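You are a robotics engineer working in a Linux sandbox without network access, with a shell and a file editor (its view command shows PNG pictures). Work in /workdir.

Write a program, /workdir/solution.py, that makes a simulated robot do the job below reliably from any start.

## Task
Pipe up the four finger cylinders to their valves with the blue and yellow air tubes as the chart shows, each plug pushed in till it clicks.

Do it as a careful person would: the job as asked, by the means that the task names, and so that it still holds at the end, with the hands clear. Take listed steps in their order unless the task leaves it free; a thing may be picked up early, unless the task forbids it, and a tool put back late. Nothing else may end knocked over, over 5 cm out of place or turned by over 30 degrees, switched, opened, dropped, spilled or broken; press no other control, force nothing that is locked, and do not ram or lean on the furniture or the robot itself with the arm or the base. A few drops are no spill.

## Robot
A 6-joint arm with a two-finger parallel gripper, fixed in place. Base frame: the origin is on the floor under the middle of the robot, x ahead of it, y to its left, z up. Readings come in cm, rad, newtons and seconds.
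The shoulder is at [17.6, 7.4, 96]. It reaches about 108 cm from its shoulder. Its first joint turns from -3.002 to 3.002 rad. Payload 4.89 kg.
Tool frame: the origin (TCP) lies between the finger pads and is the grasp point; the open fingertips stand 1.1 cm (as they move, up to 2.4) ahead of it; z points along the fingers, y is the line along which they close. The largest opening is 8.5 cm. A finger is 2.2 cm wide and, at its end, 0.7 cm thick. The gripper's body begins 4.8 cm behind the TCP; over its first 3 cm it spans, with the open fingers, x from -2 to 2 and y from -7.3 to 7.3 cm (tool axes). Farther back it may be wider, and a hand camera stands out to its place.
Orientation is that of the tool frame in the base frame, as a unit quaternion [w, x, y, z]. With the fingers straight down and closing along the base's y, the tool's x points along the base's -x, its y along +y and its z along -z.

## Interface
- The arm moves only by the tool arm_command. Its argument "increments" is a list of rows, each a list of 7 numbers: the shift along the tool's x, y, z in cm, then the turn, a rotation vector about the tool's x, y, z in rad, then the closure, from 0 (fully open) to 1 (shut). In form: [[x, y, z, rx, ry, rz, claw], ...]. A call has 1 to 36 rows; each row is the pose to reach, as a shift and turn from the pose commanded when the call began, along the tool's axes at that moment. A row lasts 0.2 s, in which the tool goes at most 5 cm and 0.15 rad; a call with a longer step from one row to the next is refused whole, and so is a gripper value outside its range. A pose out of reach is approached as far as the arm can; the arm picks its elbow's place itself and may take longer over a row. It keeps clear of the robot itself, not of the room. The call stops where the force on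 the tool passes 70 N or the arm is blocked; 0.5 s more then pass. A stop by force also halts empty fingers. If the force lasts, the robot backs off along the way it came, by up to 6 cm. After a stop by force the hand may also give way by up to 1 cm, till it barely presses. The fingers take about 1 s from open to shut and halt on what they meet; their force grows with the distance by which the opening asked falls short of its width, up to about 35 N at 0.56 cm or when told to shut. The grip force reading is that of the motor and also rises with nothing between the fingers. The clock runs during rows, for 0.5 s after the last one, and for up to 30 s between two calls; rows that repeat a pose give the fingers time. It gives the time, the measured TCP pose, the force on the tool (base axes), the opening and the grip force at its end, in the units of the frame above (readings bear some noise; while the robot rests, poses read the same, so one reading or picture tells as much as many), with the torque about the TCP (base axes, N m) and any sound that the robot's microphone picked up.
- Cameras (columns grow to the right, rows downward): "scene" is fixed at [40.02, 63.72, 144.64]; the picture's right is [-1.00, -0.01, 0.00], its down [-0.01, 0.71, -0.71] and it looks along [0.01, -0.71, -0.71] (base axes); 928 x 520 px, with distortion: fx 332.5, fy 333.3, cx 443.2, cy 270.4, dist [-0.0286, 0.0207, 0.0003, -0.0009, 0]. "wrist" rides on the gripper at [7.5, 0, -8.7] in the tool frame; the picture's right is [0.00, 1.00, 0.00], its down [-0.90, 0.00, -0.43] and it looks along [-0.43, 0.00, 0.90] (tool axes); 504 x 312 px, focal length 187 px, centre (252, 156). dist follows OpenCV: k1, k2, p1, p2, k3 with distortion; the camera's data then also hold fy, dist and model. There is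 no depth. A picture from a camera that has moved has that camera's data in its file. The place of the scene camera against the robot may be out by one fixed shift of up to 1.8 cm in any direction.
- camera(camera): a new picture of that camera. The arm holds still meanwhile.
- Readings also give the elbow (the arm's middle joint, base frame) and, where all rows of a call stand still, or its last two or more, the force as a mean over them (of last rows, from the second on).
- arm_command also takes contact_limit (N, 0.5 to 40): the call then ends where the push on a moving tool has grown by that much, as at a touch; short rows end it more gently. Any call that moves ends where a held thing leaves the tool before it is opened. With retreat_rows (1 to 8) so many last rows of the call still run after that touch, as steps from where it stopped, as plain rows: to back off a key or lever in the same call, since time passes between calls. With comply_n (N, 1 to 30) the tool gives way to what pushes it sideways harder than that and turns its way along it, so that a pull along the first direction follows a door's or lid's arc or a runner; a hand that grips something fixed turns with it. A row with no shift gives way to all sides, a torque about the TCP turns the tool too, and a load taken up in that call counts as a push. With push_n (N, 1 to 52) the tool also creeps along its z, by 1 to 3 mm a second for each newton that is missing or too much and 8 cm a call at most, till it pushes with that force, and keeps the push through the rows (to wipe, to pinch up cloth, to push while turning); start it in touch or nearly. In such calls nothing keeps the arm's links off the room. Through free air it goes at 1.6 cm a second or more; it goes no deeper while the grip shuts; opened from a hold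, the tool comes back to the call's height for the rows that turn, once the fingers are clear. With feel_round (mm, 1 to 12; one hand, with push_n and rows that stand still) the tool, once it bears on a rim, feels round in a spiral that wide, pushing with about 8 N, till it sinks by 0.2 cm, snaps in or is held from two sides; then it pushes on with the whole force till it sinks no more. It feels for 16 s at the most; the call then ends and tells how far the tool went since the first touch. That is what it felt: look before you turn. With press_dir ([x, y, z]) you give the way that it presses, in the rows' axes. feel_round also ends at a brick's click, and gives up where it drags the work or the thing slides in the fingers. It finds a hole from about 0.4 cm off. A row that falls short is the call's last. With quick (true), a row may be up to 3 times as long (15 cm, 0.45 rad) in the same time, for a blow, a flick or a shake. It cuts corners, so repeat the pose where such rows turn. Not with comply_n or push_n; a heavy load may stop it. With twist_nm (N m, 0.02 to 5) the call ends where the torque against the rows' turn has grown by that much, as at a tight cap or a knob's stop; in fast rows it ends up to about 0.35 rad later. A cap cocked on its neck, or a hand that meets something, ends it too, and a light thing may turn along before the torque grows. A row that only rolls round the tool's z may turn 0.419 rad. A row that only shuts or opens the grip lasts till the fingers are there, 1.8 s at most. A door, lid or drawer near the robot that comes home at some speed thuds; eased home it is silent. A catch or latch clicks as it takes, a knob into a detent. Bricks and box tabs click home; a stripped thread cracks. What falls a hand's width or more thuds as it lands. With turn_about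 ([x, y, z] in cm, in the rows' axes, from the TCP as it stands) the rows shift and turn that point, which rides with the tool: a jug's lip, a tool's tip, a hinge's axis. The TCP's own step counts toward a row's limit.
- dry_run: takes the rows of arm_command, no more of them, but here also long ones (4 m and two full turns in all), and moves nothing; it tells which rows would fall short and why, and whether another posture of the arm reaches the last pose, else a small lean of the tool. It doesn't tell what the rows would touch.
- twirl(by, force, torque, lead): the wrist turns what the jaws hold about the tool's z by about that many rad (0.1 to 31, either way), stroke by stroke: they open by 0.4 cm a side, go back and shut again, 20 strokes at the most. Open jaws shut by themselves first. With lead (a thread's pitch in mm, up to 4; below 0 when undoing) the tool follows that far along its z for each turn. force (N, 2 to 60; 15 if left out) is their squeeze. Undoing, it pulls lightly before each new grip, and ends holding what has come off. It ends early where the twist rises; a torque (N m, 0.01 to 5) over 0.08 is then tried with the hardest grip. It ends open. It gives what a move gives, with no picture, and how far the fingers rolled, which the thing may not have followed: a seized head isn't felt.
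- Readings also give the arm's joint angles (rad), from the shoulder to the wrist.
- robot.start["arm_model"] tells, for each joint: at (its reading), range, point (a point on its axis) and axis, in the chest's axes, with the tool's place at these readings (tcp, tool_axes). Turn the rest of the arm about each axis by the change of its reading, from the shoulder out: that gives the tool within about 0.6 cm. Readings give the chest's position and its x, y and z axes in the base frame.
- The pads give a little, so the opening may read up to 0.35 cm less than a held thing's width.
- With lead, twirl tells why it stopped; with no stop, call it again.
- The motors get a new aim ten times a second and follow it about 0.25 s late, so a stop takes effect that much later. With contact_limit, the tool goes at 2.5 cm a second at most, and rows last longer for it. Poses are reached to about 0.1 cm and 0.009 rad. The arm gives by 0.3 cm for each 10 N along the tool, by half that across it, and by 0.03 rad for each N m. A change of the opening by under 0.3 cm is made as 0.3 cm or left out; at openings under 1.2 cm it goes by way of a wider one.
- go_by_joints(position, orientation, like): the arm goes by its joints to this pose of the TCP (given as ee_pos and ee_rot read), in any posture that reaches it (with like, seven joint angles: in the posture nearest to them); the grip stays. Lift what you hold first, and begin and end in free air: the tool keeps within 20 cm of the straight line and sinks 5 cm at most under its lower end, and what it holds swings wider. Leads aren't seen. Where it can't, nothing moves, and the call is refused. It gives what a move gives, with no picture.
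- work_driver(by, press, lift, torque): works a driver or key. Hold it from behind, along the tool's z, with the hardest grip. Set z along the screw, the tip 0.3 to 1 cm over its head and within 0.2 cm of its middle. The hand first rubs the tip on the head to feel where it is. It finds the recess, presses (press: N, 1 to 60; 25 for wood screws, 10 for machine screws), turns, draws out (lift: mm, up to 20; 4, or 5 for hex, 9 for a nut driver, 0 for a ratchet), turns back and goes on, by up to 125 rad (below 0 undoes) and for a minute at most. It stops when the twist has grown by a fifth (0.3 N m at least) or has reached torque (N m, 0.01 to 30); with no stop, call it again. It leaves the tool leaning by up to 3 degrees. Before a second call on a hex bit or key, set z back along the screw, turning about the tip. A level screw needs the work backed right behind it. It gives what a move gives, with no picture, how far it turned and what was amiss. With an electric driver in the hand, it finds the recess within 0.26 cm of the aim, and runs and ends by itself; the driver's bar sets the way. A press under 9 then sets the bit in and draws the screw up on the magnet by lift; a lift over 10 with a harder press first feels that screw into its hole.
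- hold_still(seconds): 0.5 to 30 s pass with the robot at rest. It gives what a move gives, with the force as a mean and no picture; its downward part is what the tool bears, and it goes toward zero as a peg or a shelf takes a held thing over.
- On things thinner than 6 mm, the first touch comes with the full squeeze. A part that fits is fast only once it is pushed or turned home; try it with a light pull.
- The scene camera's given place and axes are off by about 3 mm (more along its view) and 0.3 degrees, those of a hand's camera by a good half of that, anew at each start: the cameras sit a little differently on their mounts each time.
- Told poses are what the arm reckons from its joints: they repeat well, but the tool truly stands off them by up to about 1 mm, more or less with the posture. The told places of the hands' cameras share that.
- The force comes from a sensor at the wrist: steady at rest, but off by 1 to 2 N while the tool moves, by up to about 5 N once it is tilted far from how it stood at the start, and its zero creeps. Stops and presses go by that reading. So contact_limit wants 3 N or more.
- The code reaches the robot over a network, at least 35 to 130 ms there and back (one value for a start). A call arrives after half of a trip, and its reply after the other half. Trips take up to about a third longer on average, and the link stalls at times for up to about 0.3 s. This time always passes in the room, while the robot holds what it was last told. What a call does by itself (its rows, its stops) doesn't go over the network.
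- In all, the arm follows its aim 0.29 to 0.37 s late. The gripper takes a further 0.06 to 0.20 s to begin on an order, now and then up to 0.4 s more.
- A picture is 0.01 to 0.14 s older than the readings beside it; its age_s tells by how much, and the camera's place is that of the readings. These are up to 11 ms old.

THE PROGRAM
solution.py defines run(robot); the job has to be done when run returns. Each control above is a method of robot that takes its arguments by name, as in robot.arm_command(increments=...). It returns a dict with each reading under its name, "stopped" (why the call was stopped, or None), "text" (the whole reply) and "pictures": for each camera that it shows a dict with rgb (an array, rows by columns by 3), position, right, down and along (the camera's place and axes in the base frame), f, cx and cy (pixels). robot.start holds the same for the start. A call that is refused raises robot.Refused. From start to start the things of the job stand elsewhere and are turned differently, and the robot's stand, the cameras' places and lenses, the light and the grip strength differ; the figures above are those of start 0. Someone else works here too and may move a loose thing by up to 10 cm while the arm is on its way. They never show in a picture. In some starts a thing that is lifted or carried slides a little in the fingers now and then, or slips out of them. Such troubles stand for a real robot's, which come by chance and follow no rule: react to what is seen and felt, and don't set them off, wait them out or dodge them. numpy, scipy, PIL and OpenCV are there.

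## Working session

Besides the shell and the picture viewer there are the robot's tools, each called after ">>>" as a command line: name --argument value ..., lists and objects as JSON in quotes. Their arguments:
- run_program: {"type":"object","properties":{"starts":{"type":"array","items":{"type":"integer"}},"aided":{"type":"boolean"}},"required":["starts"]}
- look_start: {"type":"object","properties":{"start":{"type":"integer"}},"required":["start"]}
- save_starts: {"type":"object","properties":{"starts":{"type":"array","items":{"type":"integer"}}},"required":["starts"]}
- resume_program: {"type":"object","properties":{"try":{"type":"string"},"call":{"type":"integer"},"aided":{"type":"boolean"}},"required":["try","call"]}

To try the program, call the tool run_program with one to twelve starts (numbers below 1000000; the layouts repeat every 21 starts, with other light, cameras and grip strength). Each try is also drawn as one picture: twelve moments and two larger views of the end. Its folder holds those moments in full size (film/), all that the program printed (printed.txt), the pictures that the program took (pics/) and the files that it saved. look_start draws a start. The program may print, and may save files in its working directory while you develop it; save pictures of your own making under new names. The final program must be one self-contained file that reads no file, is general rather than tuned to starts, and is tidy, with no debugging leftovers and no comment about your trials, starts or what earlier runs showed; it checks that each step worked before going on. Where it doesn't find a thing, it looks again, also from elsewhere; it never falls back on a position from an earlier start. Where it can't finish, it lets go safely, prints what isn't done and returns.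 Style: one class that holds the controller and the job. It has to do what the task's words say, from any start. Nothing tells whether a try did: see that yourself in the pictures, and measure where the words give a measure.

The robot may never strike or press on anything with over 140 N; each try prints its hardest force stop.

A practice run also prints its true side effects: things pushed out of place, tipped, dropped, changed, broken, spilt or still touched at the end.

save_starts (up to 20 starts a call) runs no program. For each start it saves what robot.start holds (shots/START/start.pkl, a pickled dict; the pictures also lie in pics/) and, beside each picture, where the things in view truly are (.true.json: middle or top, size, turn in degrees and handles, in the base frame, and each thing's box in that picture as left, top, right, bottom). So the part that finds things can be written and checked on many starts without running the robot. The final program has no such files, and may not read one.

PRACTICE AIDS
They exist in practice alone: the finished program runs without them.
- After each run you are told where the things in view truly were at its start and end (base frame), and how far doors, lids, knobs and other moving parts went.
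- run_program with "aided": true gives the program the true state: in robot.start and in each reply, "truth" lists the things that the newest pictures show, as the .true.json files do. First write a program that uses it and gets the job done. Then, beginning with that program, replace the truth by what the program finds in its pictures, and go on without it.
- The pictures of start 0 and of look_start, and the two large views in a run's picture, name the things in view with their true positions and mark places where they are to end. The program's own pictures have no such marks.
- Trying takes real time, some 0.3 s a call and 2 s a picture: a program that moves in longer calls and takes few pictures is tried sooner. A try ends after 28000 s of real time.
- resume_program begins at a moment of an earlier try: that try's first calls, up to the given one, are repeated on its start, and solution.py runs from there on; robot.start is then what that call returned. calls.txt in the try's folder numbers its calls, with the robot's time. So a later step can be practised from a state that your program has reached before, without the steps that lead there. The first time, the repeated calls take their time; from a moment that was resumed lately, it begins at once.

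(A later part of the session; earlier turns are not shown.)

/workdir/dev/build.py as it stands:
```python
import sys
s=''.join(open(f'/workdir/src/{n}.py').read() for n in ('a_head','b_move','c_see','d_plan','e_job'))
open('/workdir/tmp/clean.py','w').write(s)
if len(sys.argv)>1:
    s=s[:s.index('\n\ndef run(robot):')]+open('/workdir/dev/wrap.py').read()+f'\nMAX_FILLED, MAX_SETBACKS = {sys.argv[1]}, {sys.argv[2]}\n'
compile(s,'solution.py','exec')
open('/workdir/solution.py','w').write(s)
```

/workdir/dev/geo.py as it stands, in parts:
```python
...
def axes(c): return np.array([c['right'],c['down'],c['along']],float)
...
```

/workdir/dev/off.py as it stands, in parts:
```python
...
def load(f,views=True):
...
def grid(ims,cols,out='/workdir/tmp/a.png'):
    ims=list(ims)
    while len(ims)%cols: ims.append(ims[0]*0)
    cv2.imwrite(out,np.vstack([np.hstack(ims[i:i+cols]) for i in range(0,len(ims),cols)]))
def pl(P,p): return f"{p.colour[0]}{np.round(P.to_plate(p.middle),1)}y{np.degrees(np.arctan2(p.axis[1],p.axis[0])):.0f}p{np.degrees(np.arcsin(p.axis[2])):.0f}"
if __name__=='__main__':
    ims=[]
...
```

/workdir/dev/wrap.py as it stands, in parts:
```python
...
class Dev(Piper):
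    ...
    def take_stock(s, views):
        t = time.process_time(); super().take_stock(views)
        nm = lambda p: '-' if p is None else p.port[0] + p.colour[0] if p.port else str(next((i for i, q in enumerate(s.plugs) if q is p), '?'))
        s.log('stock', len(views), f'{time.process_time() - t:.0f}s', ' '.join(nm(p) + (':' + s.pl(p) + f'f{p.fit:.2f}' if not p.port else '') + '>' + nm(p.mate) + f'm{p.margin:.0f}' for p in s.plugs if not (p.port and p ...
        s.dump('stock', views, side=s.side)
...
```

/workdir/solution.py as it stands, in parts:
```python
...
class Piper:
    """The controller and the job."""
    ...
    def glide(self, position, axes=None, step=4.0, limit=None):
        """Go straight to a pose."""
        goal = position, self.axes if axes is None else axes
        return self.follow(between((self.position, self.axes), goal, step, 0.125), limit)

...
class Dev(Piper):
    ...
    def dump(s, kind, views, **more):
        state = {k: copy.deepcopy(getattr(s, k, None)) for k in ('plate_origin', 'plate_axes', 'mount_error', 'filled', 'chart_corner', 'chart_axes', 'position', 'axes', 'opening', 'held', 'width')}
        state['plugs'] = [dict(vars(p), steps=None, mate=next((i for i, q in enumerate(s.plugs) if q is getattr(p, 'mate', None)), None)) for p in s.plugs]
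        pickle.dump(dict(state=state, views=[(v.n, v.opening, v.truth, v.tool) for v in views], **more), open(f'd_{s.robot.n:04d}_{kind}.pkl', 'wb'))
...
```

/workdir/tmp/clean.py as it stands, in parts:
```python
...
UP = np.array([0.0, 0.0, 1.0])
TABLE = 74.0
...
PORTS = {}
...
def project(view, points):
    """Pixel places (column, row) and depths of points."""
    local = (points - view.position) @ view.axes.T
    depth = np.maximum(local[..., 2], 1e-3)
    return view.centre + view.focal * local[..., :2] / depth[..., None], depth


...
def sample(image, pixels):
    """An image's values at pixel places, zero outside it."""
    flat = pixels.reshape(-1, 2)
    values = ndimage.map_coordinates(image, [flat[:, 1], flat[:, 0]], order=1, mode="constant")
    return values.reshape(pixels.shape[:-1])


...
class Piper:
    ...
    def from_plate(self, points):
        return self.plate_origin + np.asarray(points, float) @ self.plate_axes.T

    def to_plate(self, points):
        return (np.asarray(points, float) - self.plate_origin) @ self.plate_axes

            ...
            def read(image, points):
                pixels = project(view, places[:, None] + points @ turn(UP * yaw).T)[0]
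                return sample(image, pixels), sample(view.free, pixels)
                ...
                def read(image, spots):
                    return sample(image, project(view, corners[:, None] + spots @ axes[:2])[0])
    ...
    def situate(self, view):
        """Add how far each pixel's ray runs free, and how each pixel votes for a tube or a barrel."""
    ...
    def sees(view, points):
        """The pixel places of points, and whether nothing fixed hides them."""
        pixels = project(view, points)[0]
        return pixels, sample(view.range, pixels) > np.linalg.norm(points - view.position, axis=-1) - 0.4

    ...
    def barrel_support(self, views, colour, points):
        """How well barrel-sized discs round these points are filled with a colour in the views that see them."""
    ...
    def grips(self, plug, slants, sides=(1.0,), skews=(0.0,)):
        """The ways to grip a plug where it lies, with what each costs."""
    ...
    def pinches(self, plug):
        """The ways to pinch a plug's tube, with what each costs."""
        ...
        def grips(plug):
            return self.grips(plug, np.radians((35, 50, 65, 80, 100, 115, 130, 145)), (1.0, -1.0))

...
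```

View /workdir/tmp/a.png

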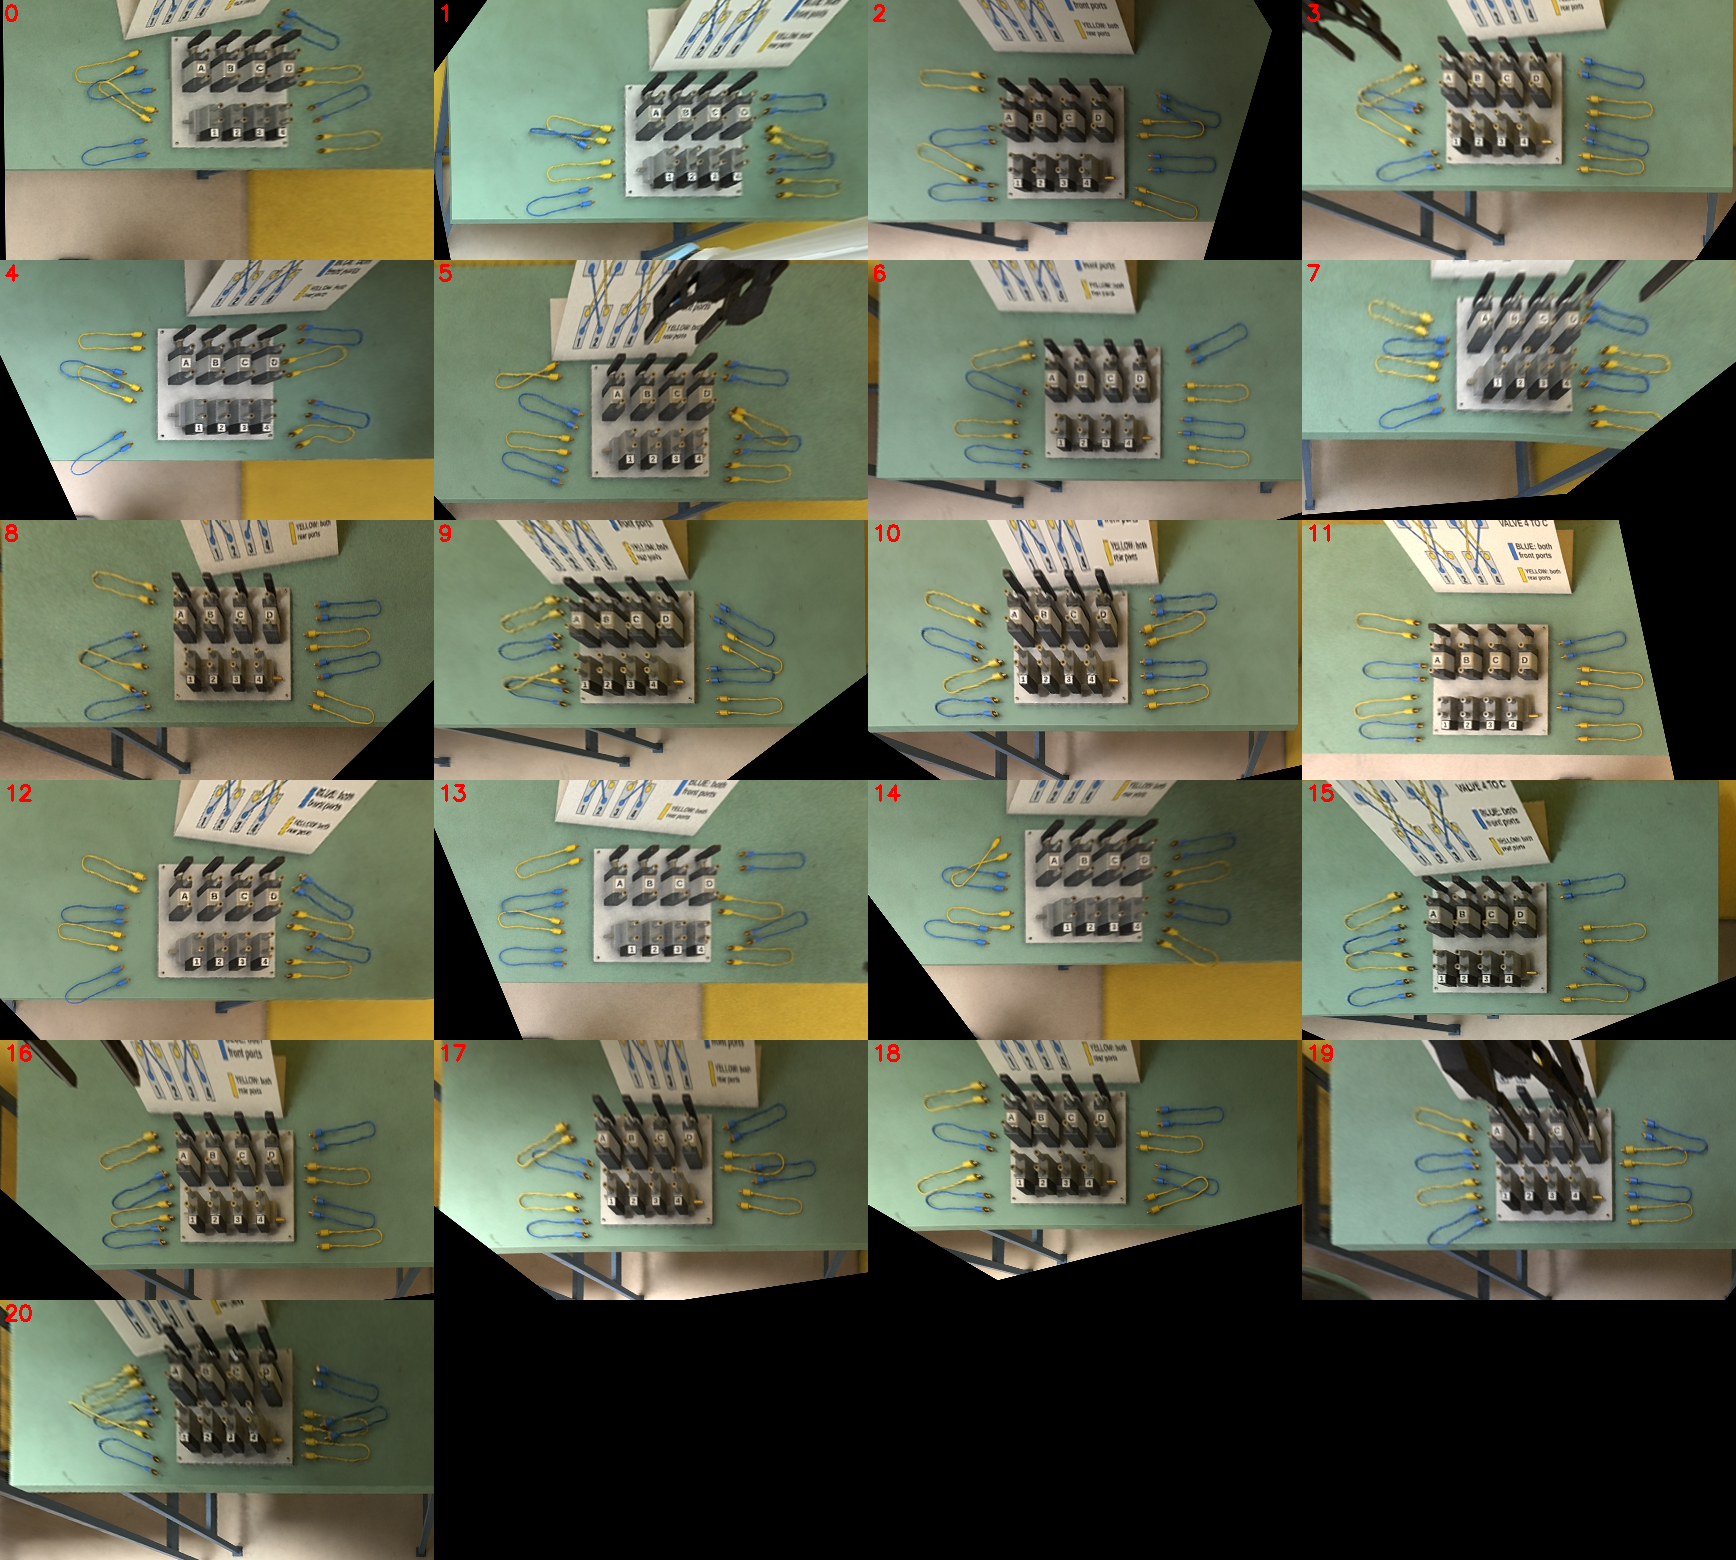

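```bash
cd /workdir; export OMP_NUM_THREADS=1; ls runs | tr '\n' ' '; cat > tmp/cross.py <<'E'
exec(open('dev/off.py').read().split("if __name__")[0])
fs=[]
for d in sorted(glob.glob('runs/01[01]_*')):
    L=sorted(glob.glob(d+'/d_*_stock.pkl')); fs.append(L[0])
    for f in L:
        if pickle.load(open(f,'rb'))['side']<0: fs.append(f); break
ims=[]
for f in fs:
    P,V,D=load(f)
    for v in V: P.situate(v)
    P.take_stock(V)
    T={c:[np.vstack([p.tube,p.mate.tube[::-1]]) for i,p in enumerate(P.plugs) if p.colour==c and p.mate and not p.port and not p.mate.port and any(q is p.mate for q in P.plugs[i:])] for c in ('blue','yellow')}
    for b in T['blue']:
        for y in T['yellow']:
            for i in range(len(b)-1):
                for j in range(len(y)-1):
                    M=np.column_stack([b[i+1,:2]-b[i,:2],y[j,:2]-y[j+1,:2]])
                    if abs(np.linalg.det(M))<1e-3: continue
                    s,t=np.linalg.solve(M,y[j,:2]-b[i,:2])
                    if 0<=s<1 and 0<=t<1:
                        p=b[i]+s*(b[i+1]-b[i]); q=y[j]+t*(y[j+1]-y[j]); m=(p+q)/2; m[2]=74.5
                        W=[v for v in V if P.sees(v,m[None])[1][0]]
                        if not W: continue
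                        c={k:np.mean([sample(v.colour[k],project(v,m[None])[0])[0] for v in W]) for k in T}
                        v=min(W,key=lambda v:np.linalg.norm(v.position-m))
                        px,d=project(v,m); sc=150/(5*v.focal/d)
                        im=cv2.warpAffine(v.rgb[:,:,::-1].astype(np.uint8),np.array([[sc,0,75-px[0]*sc],[0,sc,75-px[1]*sc]]),(150,150),flags=cv2.INTER_CUBIC)
                        cv2.putText(im,f"{f[14:16]} b{c['blue']:.1f} y{c['yellow']:.1f} {q[2]-p[2]:.1f}",(2,12),0,.4,(0,0,255),1); ims.append(im)
grid(ims,10)
E
python3 tmp/cross.py
```

```text
003_start11 004_start11 005_start0 005_start1 005_start14 005_start16 005_start18 005_start2 005_start20 005_start3 005_start4 005_start7 005_start8 005_start9 006_start11 007_start11 007_start32 007_start53 007_start74 008_start11 008_start32 008_start53 008_start74 008_start95 009_start11 009_start2 010_start11 010_start14 010_start2 010_start3 010_start7 010_start9 011_start0 011_start11 011_start2 011_start7 
```

View /workdir/tmp/a.png

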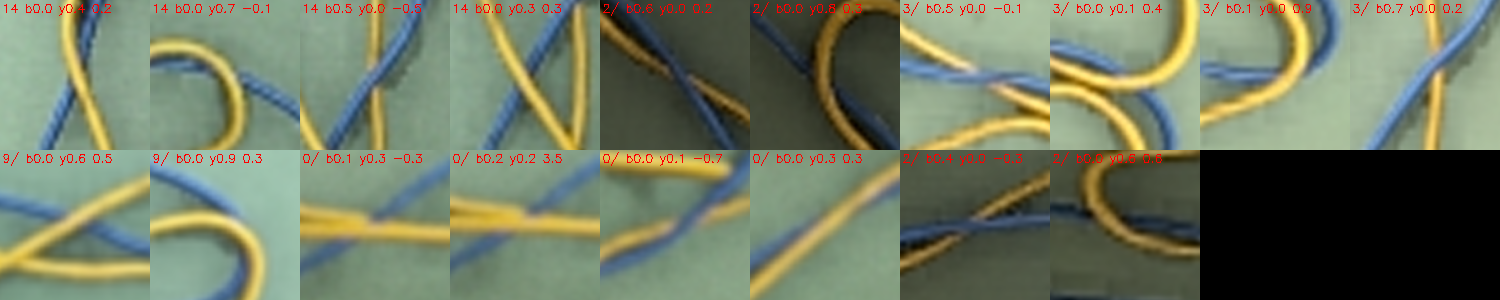

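```bash
cd /workdir; grep -E "hold" runs/011_start0/log.txt | head -2; cat > dev/exp_lift.py <<'E'
def run(robot):
    import pickle
    P = Piper(robot); P.opening = 0.0
    k = 0
    def snap():
        nonlocal k
        r = robot.camera(camera='scene'); p = r['pictures']['scene']
        c = p['rgb'][:, :, ::-1]; cv2.imwrite(f's_{k}.png', c); k += 1
        pickle.dump((P.position, {a: b for a, b in p.items() if a != 'rgb'}), open(f's_{k-1}.pkl', 'wb'))
        print(np.round(P.position, 1), np.round(P.force, 1), [np.round(t['centre'], 0).tolist() for t in r['truth'] if 'plug' in t['name'] and t['centre'][1] > 0])
    snap()
    for h in (84, 94, 102, 110, 118):
        P.glide(np.array([P.position[0] - 1, P.position[1], h]), step=1.5); snap()
    P.glide(P.position + (-10, 8, 0), step=1.5); snap()
    for h in (110, 102, 94):
        P.glide(np.array([P.position[0], P.position[1] - 4, h]), step=1.5); snap()
E
python3 dev/build.py; python3 - <<'E'
s=open('/workdir/solution.py').read()
open('/workdir/solution.py','w').write(s[:s.index('\n\ndef run(robot):')]+'\n\n'+open('/workdir/dev/exp_lift.py').read())
E
sed -n 33,38p runs/011_start0/calls.txt
```

```text
36 58s hold 1.41 None err[ 0.05 -0.16 -0.  ] tilt 90/90 | fit 0.92 [ 0.07 -0.07 -0.2 ] -9 err[ 0.11 -0.07  0.19] tilt 81/90
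40 74s hold 1.41 None err[ 0.07  0.02 -0.13] tilt 0/1 | fit 0.85 [-0.01 -0.07 -0.06] -6 err[-0.01  0.04 -0.08] tilt 6/1
33 54.2 s arm_command
34 56.1 s arm_command
35 57.8 s arm_command
36 57.9 s camera
37 59.2 s arm_command
38 69.0 s arm_command
```

>>> resume_program --try "011_start0" --call 36 --aided true

```text
start 0: the program ran to its end; ended at 77 s after 19 calls; force stops 0; side effects: fa blue1 tube a is still touched; picture: runs/012_start0/film.png
truly, at the start (base frame, cm): blue air tube middle [63.2, 22.2, 74.3]; blue tube plug middle [62.9, 11.1, 74.7], turned 10.0 degrees; blue tube plug middle [67.1, 11.8, 74.7], turned 10.0 degrees; blue air tube middle [83.4, 20.9, 74.6]; blue tube plug middle [82.6, 9.2, 74.7], turned -3.0 degrees; blue tube plug middle [88.4, 11.5, 74.7], turned 17.0 degrees; blue air tube middle [79.7, -51.6, 74.3]; blue tube plug middle [73.5, -42.5, 74.7], turned 23.0 degrees; blue tube plug middle [77.3, -40.8, 74.7], turned 23.0 degrees; blue air tube middle [99.9, -42.3, 74.3]; blue tube plug middle [102.6, -31.6, 74.7], turned -25.0 degrees; blue tube plug middle [106.4, -33.4, 74.7], turned -25.0 degrees; yellow air tube middle [80.0, 18.7, 75.6]; yellow tube plug middle [73.8, 10.0, 74.7], turned 148.0 degrees; yellow tube plug middle [76.6, 8.4, 74.7], turned 165.0 degrees; yellow air tube middle [88.8, 24.2, 74.3]
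truly, at the end (base frame, cm): blue air tube middle [63.2, 22.2, 74.3]; blue tube plug middle [62.9, 11.1, 74.7], turned 10.0 degrees; blue tube plug middle [67.1, 11.8, 74.7], turned 10.0 degrees; blue air tube middle [62.9, 12.4, 81.7]; blue tube plug middle [67.5, 5.1, 91.9], turned -170.0 degrees; blue tube plug middle [69.4, 22.2, 74.7], turned 140.0 degrees; blue tube plug middle [73.5, -42.5, 74.7], turned 23.0 degrees; blue tube plug middle [77.3, -40.8, 74.7], turned 23.0 degrees; blue air tube middle [99.9, -42.3, 74.3]; blue tube plug middle [102.6, -31.6, 74.7], turned -25.0 degrees; blue tube plug middle [106.4, -33.4, 74.7], turned -25.0 degrees; yellow air tube middle [81.0, 16.5, 74.7]; yellow tube plug middle [72.5, 10.3, 74.7], turned -152.0 degrees; yellow tube plug middle [74.1, 8.2, 74.7], turned 60.0 degrees; yellow air tube middle [85.2, 20.8, 74.3]; yellow tube plug middle [88.3, 10.3, 74.7], turned 33.0 degrees
[82.4 11.  76.8] [-0.2  1.8 -2. ] [[63.0, 11.0, 75.0], [67.0, 12.0, 75.0], [82.0, 9.0, 75.0], [88.0, 12.0, 75.0], [74.0, 10.0, 75.0], [77.0, 8.0, 75.0], [89.0, 15.0, 75.0], [94.0, 13.0, 75.0]]
[81.3 11.  84. ] [ 0.2  1.2 -3. ] [[63.0, 11.0, 75.0], [67.0, 12.0, 75.0], [82.0, 9.0, 82.0], [88.0, 11.0, 75.0], [74.0, 10.0, 75.0], [76.0, 8.0, 75.0], [89.0, 15.0, 75.0], [94.0, 13.0, 75.0]]
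[80.4 11.  94. ] [-0.3  1.  -2.6] [[63.0, 11.0, 75.0], [67.0, 12.0, 75.0], [80.0, 9.0, 92.0], [89.0, 11.0, 75.0], [73.0, 10.0, 75.0], [75.0, 9.0, 75.0], [90.0, 14.0, 75.0], [94.0, 13.0, 75.0]]
[ 79.3  10.9 102.1] [-0.1  1.4 -2.6] [[63.0, 11.0, 75.0], [67.0, 12.0, 75.0], [80.0, 9.0, 100.0], [90.0, 11.0, 75.0], [72.0, 11.0, 75.0], [75.0, 8.0, 75.0], [90.0, 14.0, 75.0], [94.0, 13.0, 75.0]]
[ 78.4  10.8 110. ] [-0.6  1.4 -2.4] [[63.0, 11.0, 75.0], [67.0, 12.0, 75.0], [78.0, 9.0, 108.0], [85.0, 19.0, 76.0], [72.0, 10.0, 75.0], [74.0, 8.0, 75.0]]
[ 77.3  10.8 118.1] [ 0.1  1.4 -2.7] [[63.0, 11.0, 75.0], [67.0, 12.0, 75.0], [78.0, 9.0, 116.0], [81.0, 17.0, 83.0], [72.0, 10.0, 75.0], [74.0, 8.0, 75.0]]
[ 67.3  18.9 118. ] [-0.1  1.2 -2.7] [[63.0, 11.0, 75.0], [67.0, 12.0, 75.0], [68.0, 17.0, 116.0], [73.0, 21.0, 83.0], [72.0, 10.0, 75.0], [74.0, 8.0, 75.0]]
[ 67.3  14.9 110.1] [ 0.   1.5 -2.4] [[63.0, 11.0, 75.0], [67.0, 12.0, 75.0], [68.0, 13.0, 108.0], [70.0, 22.0, 76.0], [72.0, 10.0, 75.0], [74.0, 8.0, 75.0], [88.0, 10.0, 75.0], [94.0, 13.0, 75.0]]
[ 67.3  10.9 102. ] [ 0.1  1.2 -2.4] [[63.0, 11.0, 75.0], [67.0, 12.0, 75.0], [68.0, 9.0, 100.0], [69.0, 22.0, 75.0], [72.0, 10.0, 75.0], [74.0, 8.0, 75.0], [88.0, 10.0, 75.0], [94.0, 13.0, 75.0]]
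[67.4  6.9 94. ] [-0.2  1.2 -1.9] [[63.0, 11.0, 75.0], [67.0, 12.0, 75.0], [68.0, 5.0, 92.0], [69.0, 22.0, 75.0], [72.0, 10.0, 75.0], [74.0, 8.0, 75.0], [88.0, 10.0, 75.0], [94.0, 13.0, 75.0]]
```

```bash
cd /workdir; python3 - <<'E'
import cv2,numpy as np
ims=[cv2.resize(cv2.imread(f'runs/012_start0/s_{k}.png')[130:390,260:420],None,fx=2,fy=2,interpolation=cv2.INTER_CUBIC) for k in range(10)]
cv2.imwrite('tmp/a.png',np.vstack([np.hstack(ims[:5]),np.hstack(ims[5:])]))
E
```

```text
(no output)
```

View /workdir/tmp/a.png

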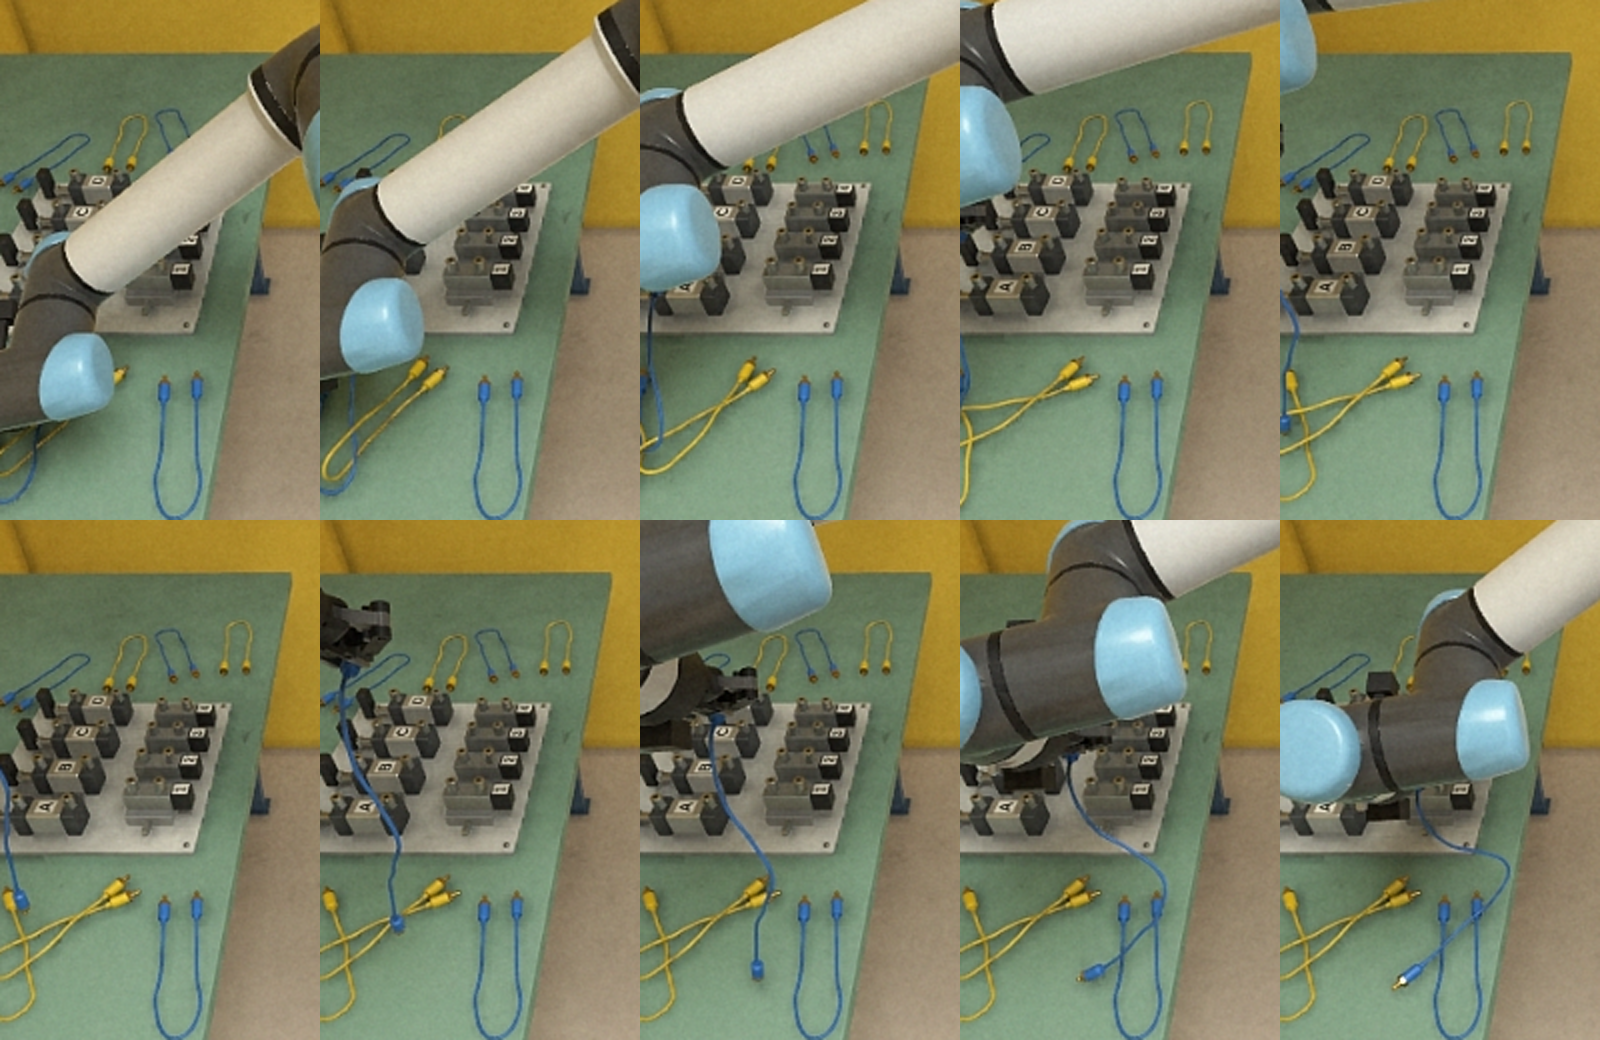

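```bash
cd /workdir; export OMP_NUM_THREADS=1; cat > tmp/brass.py <<'E'
exec(open('dev/off.py').read().split("if __name__")[0])
import random; random.seed(1)
ims=[]
for d in sorted(glob.glob('runs/01[01]_*')):
    R={'barrel':[], 'stem':[], 'nut':[], 'tail':[]}; n=0
    for f in sorted(glob.glob(d+'/d_*_refit.pkl')):
        D=pickle.load(open(f,'rb'))
        if D['plug']['colour']!='yellow' or len(D['views'])!=3: continue
        P,V,D=load(f); m,a=D['plug']['middle'],D['plug']['axis']
        for v in V[:2]:
            ref=np.array([sample(v.rgb[...,c],project(v,m+np.outer(np.linspace(-1.6,-0.3,6),a))[0]).mean() for c in range(3)])
            for k,(lo,hi) in dict(barrel=(-1.6,-.3),nut=(0.25,0.4),stem=(0.9,1.6),tail=(-3.2,-2.3)).items():
                c=np.array([sample(v.rgb[...,c],project(v,m+np.outer(np.linspace(lo,hi,6),a))[0]).mean() for c in range(3)])
                R[k].append((c[0]/ref[0],c[1]/c[0]-ref[1]/ref[0],c[2]/c[0]))
        if n<3:
            v=V[n%2]; px,dd=project(v,m); sc=150/(7*v.focal/dd); n+=1
            ims.append(cv2.warpAffine(v.rgb[:,:,::-1].astype(np.uint8),np.array([[sc,0,75-px[0]*sc],[0,sc,75-px[1]*sc]]),(150,150),flags=cv2.INTER_CUBIC))
    print(d[5:],*[f"{k} {np.mean(r,0)}±{np.std(r,0)}" for k,r in R.items() if r and k!='barrel'])
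grid(ims,10)
E
python3 tmp/brass.py
```

```text
010_start11 stem [ 0.67 -0.1   0.24]±[0.08 0.05 0.08] nut [ 0.88 -0.06  0.21]±[0.08 0.06 0.07] tail [0.96 0.01 0.31]±[0.05 0.03 0.09]
010_start14 stem [ 0.57 -0.09  0.24]±[0.07 0.02 0.1 ] nut [ 0.78 -0.06  0.16]±[0.14 0.05 0.06] tail [1.01 0.02 0.34]±[0.05 0.02 0.09]
010_start2 stem [ 0.68 -0.09  0.27]±[0.11 0.05 0.11] nut [ 0.88 -0.04  0.28]±[0.12 0.08 0.14] tail [0.98 0.01 0.3 ]±[0.05 0.02 0.12]
010_start3 stem [ 0.7  -0.18  0.24]±[0.05 0.03 0.06] nut [ 0.79 -0.13  0.16]±[0.03 0.05 0.03] tail [0.98 0.01 0.36]±[0.01 0.02 0.05]
010_start7 stem [ 0.71 -0.03  0.42]±[0.06 0.04 0.12] nut [ 0.9  -0.01  0.34]±[0.12 0.06 0.08] tail [0.95 0.01 0.37]±[0.02 0.02 0.02]
010_start9 stem [ 0.63 -0.09  0.31]±[0.03 0.02 0.03] nut [ 0.83 -0.05  0.22]±[0.12 0.04 0.02] tail [0.97 0.01 0.37]±[0.03 0.01 0.04]
011_start0 stem [ 0.73 -0.01  0.36]±[0.15 0.06 0.16] nut [ 0.94 -0.01  0.26]±[0.09 0.03 0.12] tail [0.88 0.01 0.32]±[0.11 0.02 0.09]
011_start11 stem [ 0.78 -0.05  0.28]±[0.11 0.05 0.12] nut [ 0.93 -0.02  0.22]±[0.09 0.06 0.09] tail [ 0.9  -0.    0.26]±[0.09 0.03 0.09]
011_start2 stem [ 0.78 -0.05  0.32]±[0.13 0.05 0.15] nut [ 0.94 -0.02  0.3 ]±[0.09 0.08 0.15] tail [0.94 0.   0.29]±[0.07 0.03 0.12]
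011_start7 stem [ 0.78 -0.06  0.39]±[0.19 0.08 0.18] nut [ 0.95 -0.05  0.26]±[0.32 0.09 0.1 ] tail [0.95 0.03 0.44]±[0.07 0.13 0.59]
```

View /workdir/tmp/a.png

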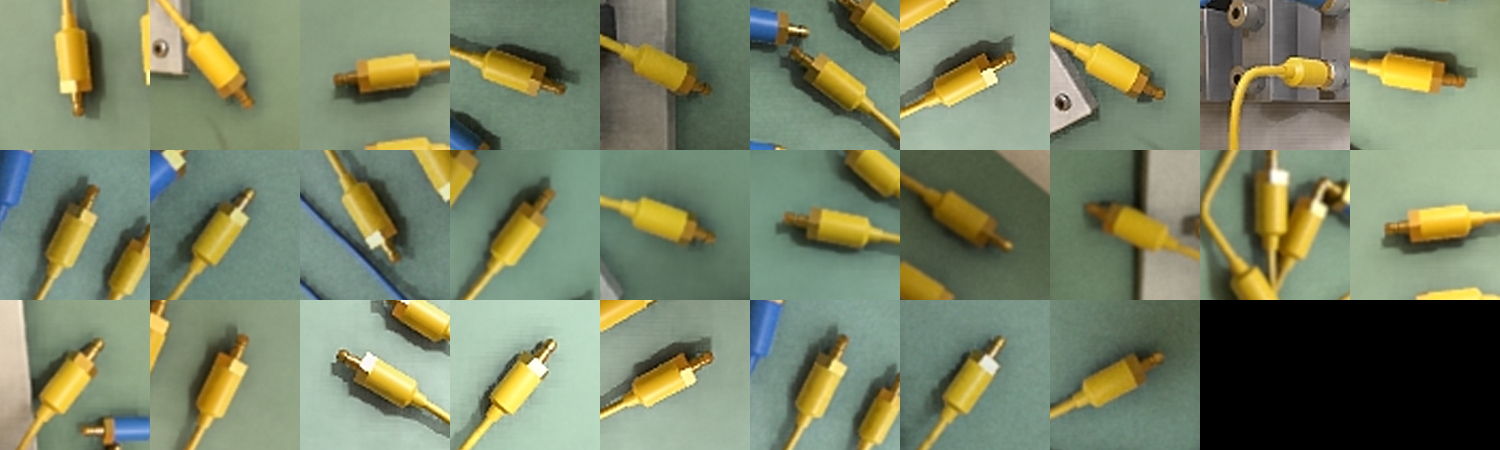

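```bash
cd /workdir; export OMP_NUM_THREADS=1; python3 - <<'E'
exec(open('dev/off.py').read().split("if __name__")[0])
H=[];S=[];H2=[];R2=[];L=[]
for f in sorted(glob.glob('runs/011_*/d_*_stock.pkl')):
    P,V,D=load(f,False)
    for p in P.plugs:
        if p.port and p.mate and p.mate.port and p.margin>8:
            a,b=(P.from_plate(PORTS[q.port])+2.75*UP for q in (p,p.mate))
            H.append(p.tube[:,2].max()-TABLE); S.append((np.linalg.norm(p.tube-a,axis=1)+np.linalg.norm(p.tube-b,axis=1)).max()); L.append(np.abs(P.to_plate(p.tube)[:,1]).max())
        elif p.port and p.mate and p.margin>12:
            H2.append(max(p.tube[:,2].max(),p.mate.tube[:,2].max())-TABLE)
q=lambda x:np.percentile(x,[5,50,90,99,100])
print(len(H),q(H),q(S),q(L),q(H2))
for f in sorted(glob.glob('runs/011_*/d_*_ports.pkl')):
    P,V,D=load(f); after=P.filled; P.filled=[]
    for v in V: P.situate(v)
    out=[]
    for port in D['before']:
        pts=P.from_plate(PORTS[port])+np.outer((1.3,1.65,2.0),UP)
        s=[P.barrel_support(V,c,pts).mean() for c in (port[1],'blue' if port[1]=='yellow' else 'yellow')]
        if s[0]<0.7: out.append(f"{port[0]}{port[1][0]}{'' if port in after else '*'}:{s[0]:.2f}+{s[1]:.2f}")
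    print(f[9:],len(V),*out)
E
```

```text
866 [12.1  13.78 22.39 24.51 25.04] [19.25 24.07 30.47 33.31 33.74] [ 3.43  9.6  15.57 18.13 19.09] [12.23 13.01 14.89 15.17 15.3 ]
start11/d_0138_ports.pkl 9 1b*:0.00+0.00
start11/d_0825_ports.pkl 6 Bb:0.34+0.22 2y:0.61+0.19
start2/d_0624_ports.pkl 9 1b:0.68+0.09 Bb:0.62+0.20 2y:0.46+0.27
start2/d_0695_ports.pkl 6 Cb:0.69+0.14
start7/d_0418_ports.pkl 9 1y*:0.06+0.04 Cy*:0.26+0.09
start7/d_0448_ports.pkl 3
start7/d_0607_ports.pkl 9 4b*:0.09+0.02
start7/d_0796_ports.pkl 6
```

```bash
cd /workdir; ls runs/011_start0/film | tr '\n' ' '; python3 - <<'E'
import cv2,numpy as np,glob
ims=[]
for d in sorted(glob.glob('runs/01[01]_*')):
    F=sorted(f for f in glob.glob(d+'/film/*') if 'wrist' not in f)
    a,b=cv2.imread(F[0]),cv2.imread(F[11] if len(F)>11 else F[-1])
    ims.append(cv2.resize(cv2.addWeighted(a,.5,b,.5,0),(464,260)))
while len(ims)%4: ims.append(ims[0]*0)
cv2.imwrite('tmp/a.png',np.vstack([np.hstack(ims[i:i+4]) for i in range(0,len(ims),4)]))
E
cat > tmp/far.py <<'E'
exec(open('dev/off.py').read().split("if __name__")[0])
P,V,D=load('runs/011_start0/d_0313_stock.pkl',False)
for p in P.plugs:
    if not p.port and P.to_plate(p.middle)[0]>15:
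        t=time.time(); G=P.grips(p, np.radians((35, 50, 65, 80, 100, 115, 130, 145)), (1.0, -1.0)); Q=P.pinches(p)
        print(pl(P,p),len(G),len(Q),time.time()-t,[ (np.round(P.to_plate(g.position),1),round(g.cost,2),g.axes[:,2]) for g in sorted(G+Q,key=lambda g:g.cost)[:3]])
E
python3 tmp/far.py
```

```text
00_0s.png 01_53s.png 02_111s.png 03_195s.png 04_354s.png 05_550s.png 06_779s.png 07_1023s.png 08_1266s.png 09_1559s.png 10_1935s.png 11_2296s.png b[ 20.6 -16.6   0.7]y59p-0 0 13 0.5619850158691406 [(array([ 14.2, -34. ,   2.8]), np.float64(0.75), array([ 0.71, -0.05, -0.71])), (array([ 14.2, -34. ,   2.8]), np.float64(0.75), array([ 0.71, -0.05, -0.71])), (array([ 17.5, -20.8,   2.9]), np.float64(1.17), array([ 0.6 ,  0.39, -0.69]))]
b[ 24.5 -18.4   0.7]y57p-0 0 6 0.34013915061950684 [(array([ 14.2, -34. ,   2.8]), np.float64(0.71), array([ 0.71, -0.05, -0.71])), (array([ 14.2, -34. ,   2.8]), np.float64(0.71), array([ 0.71, -0.05, -0.71])), (array([ 13. , -31.3,   2.7]), np.float64(1.46), array([ 0.29, -0.46, -0.84]))]
```

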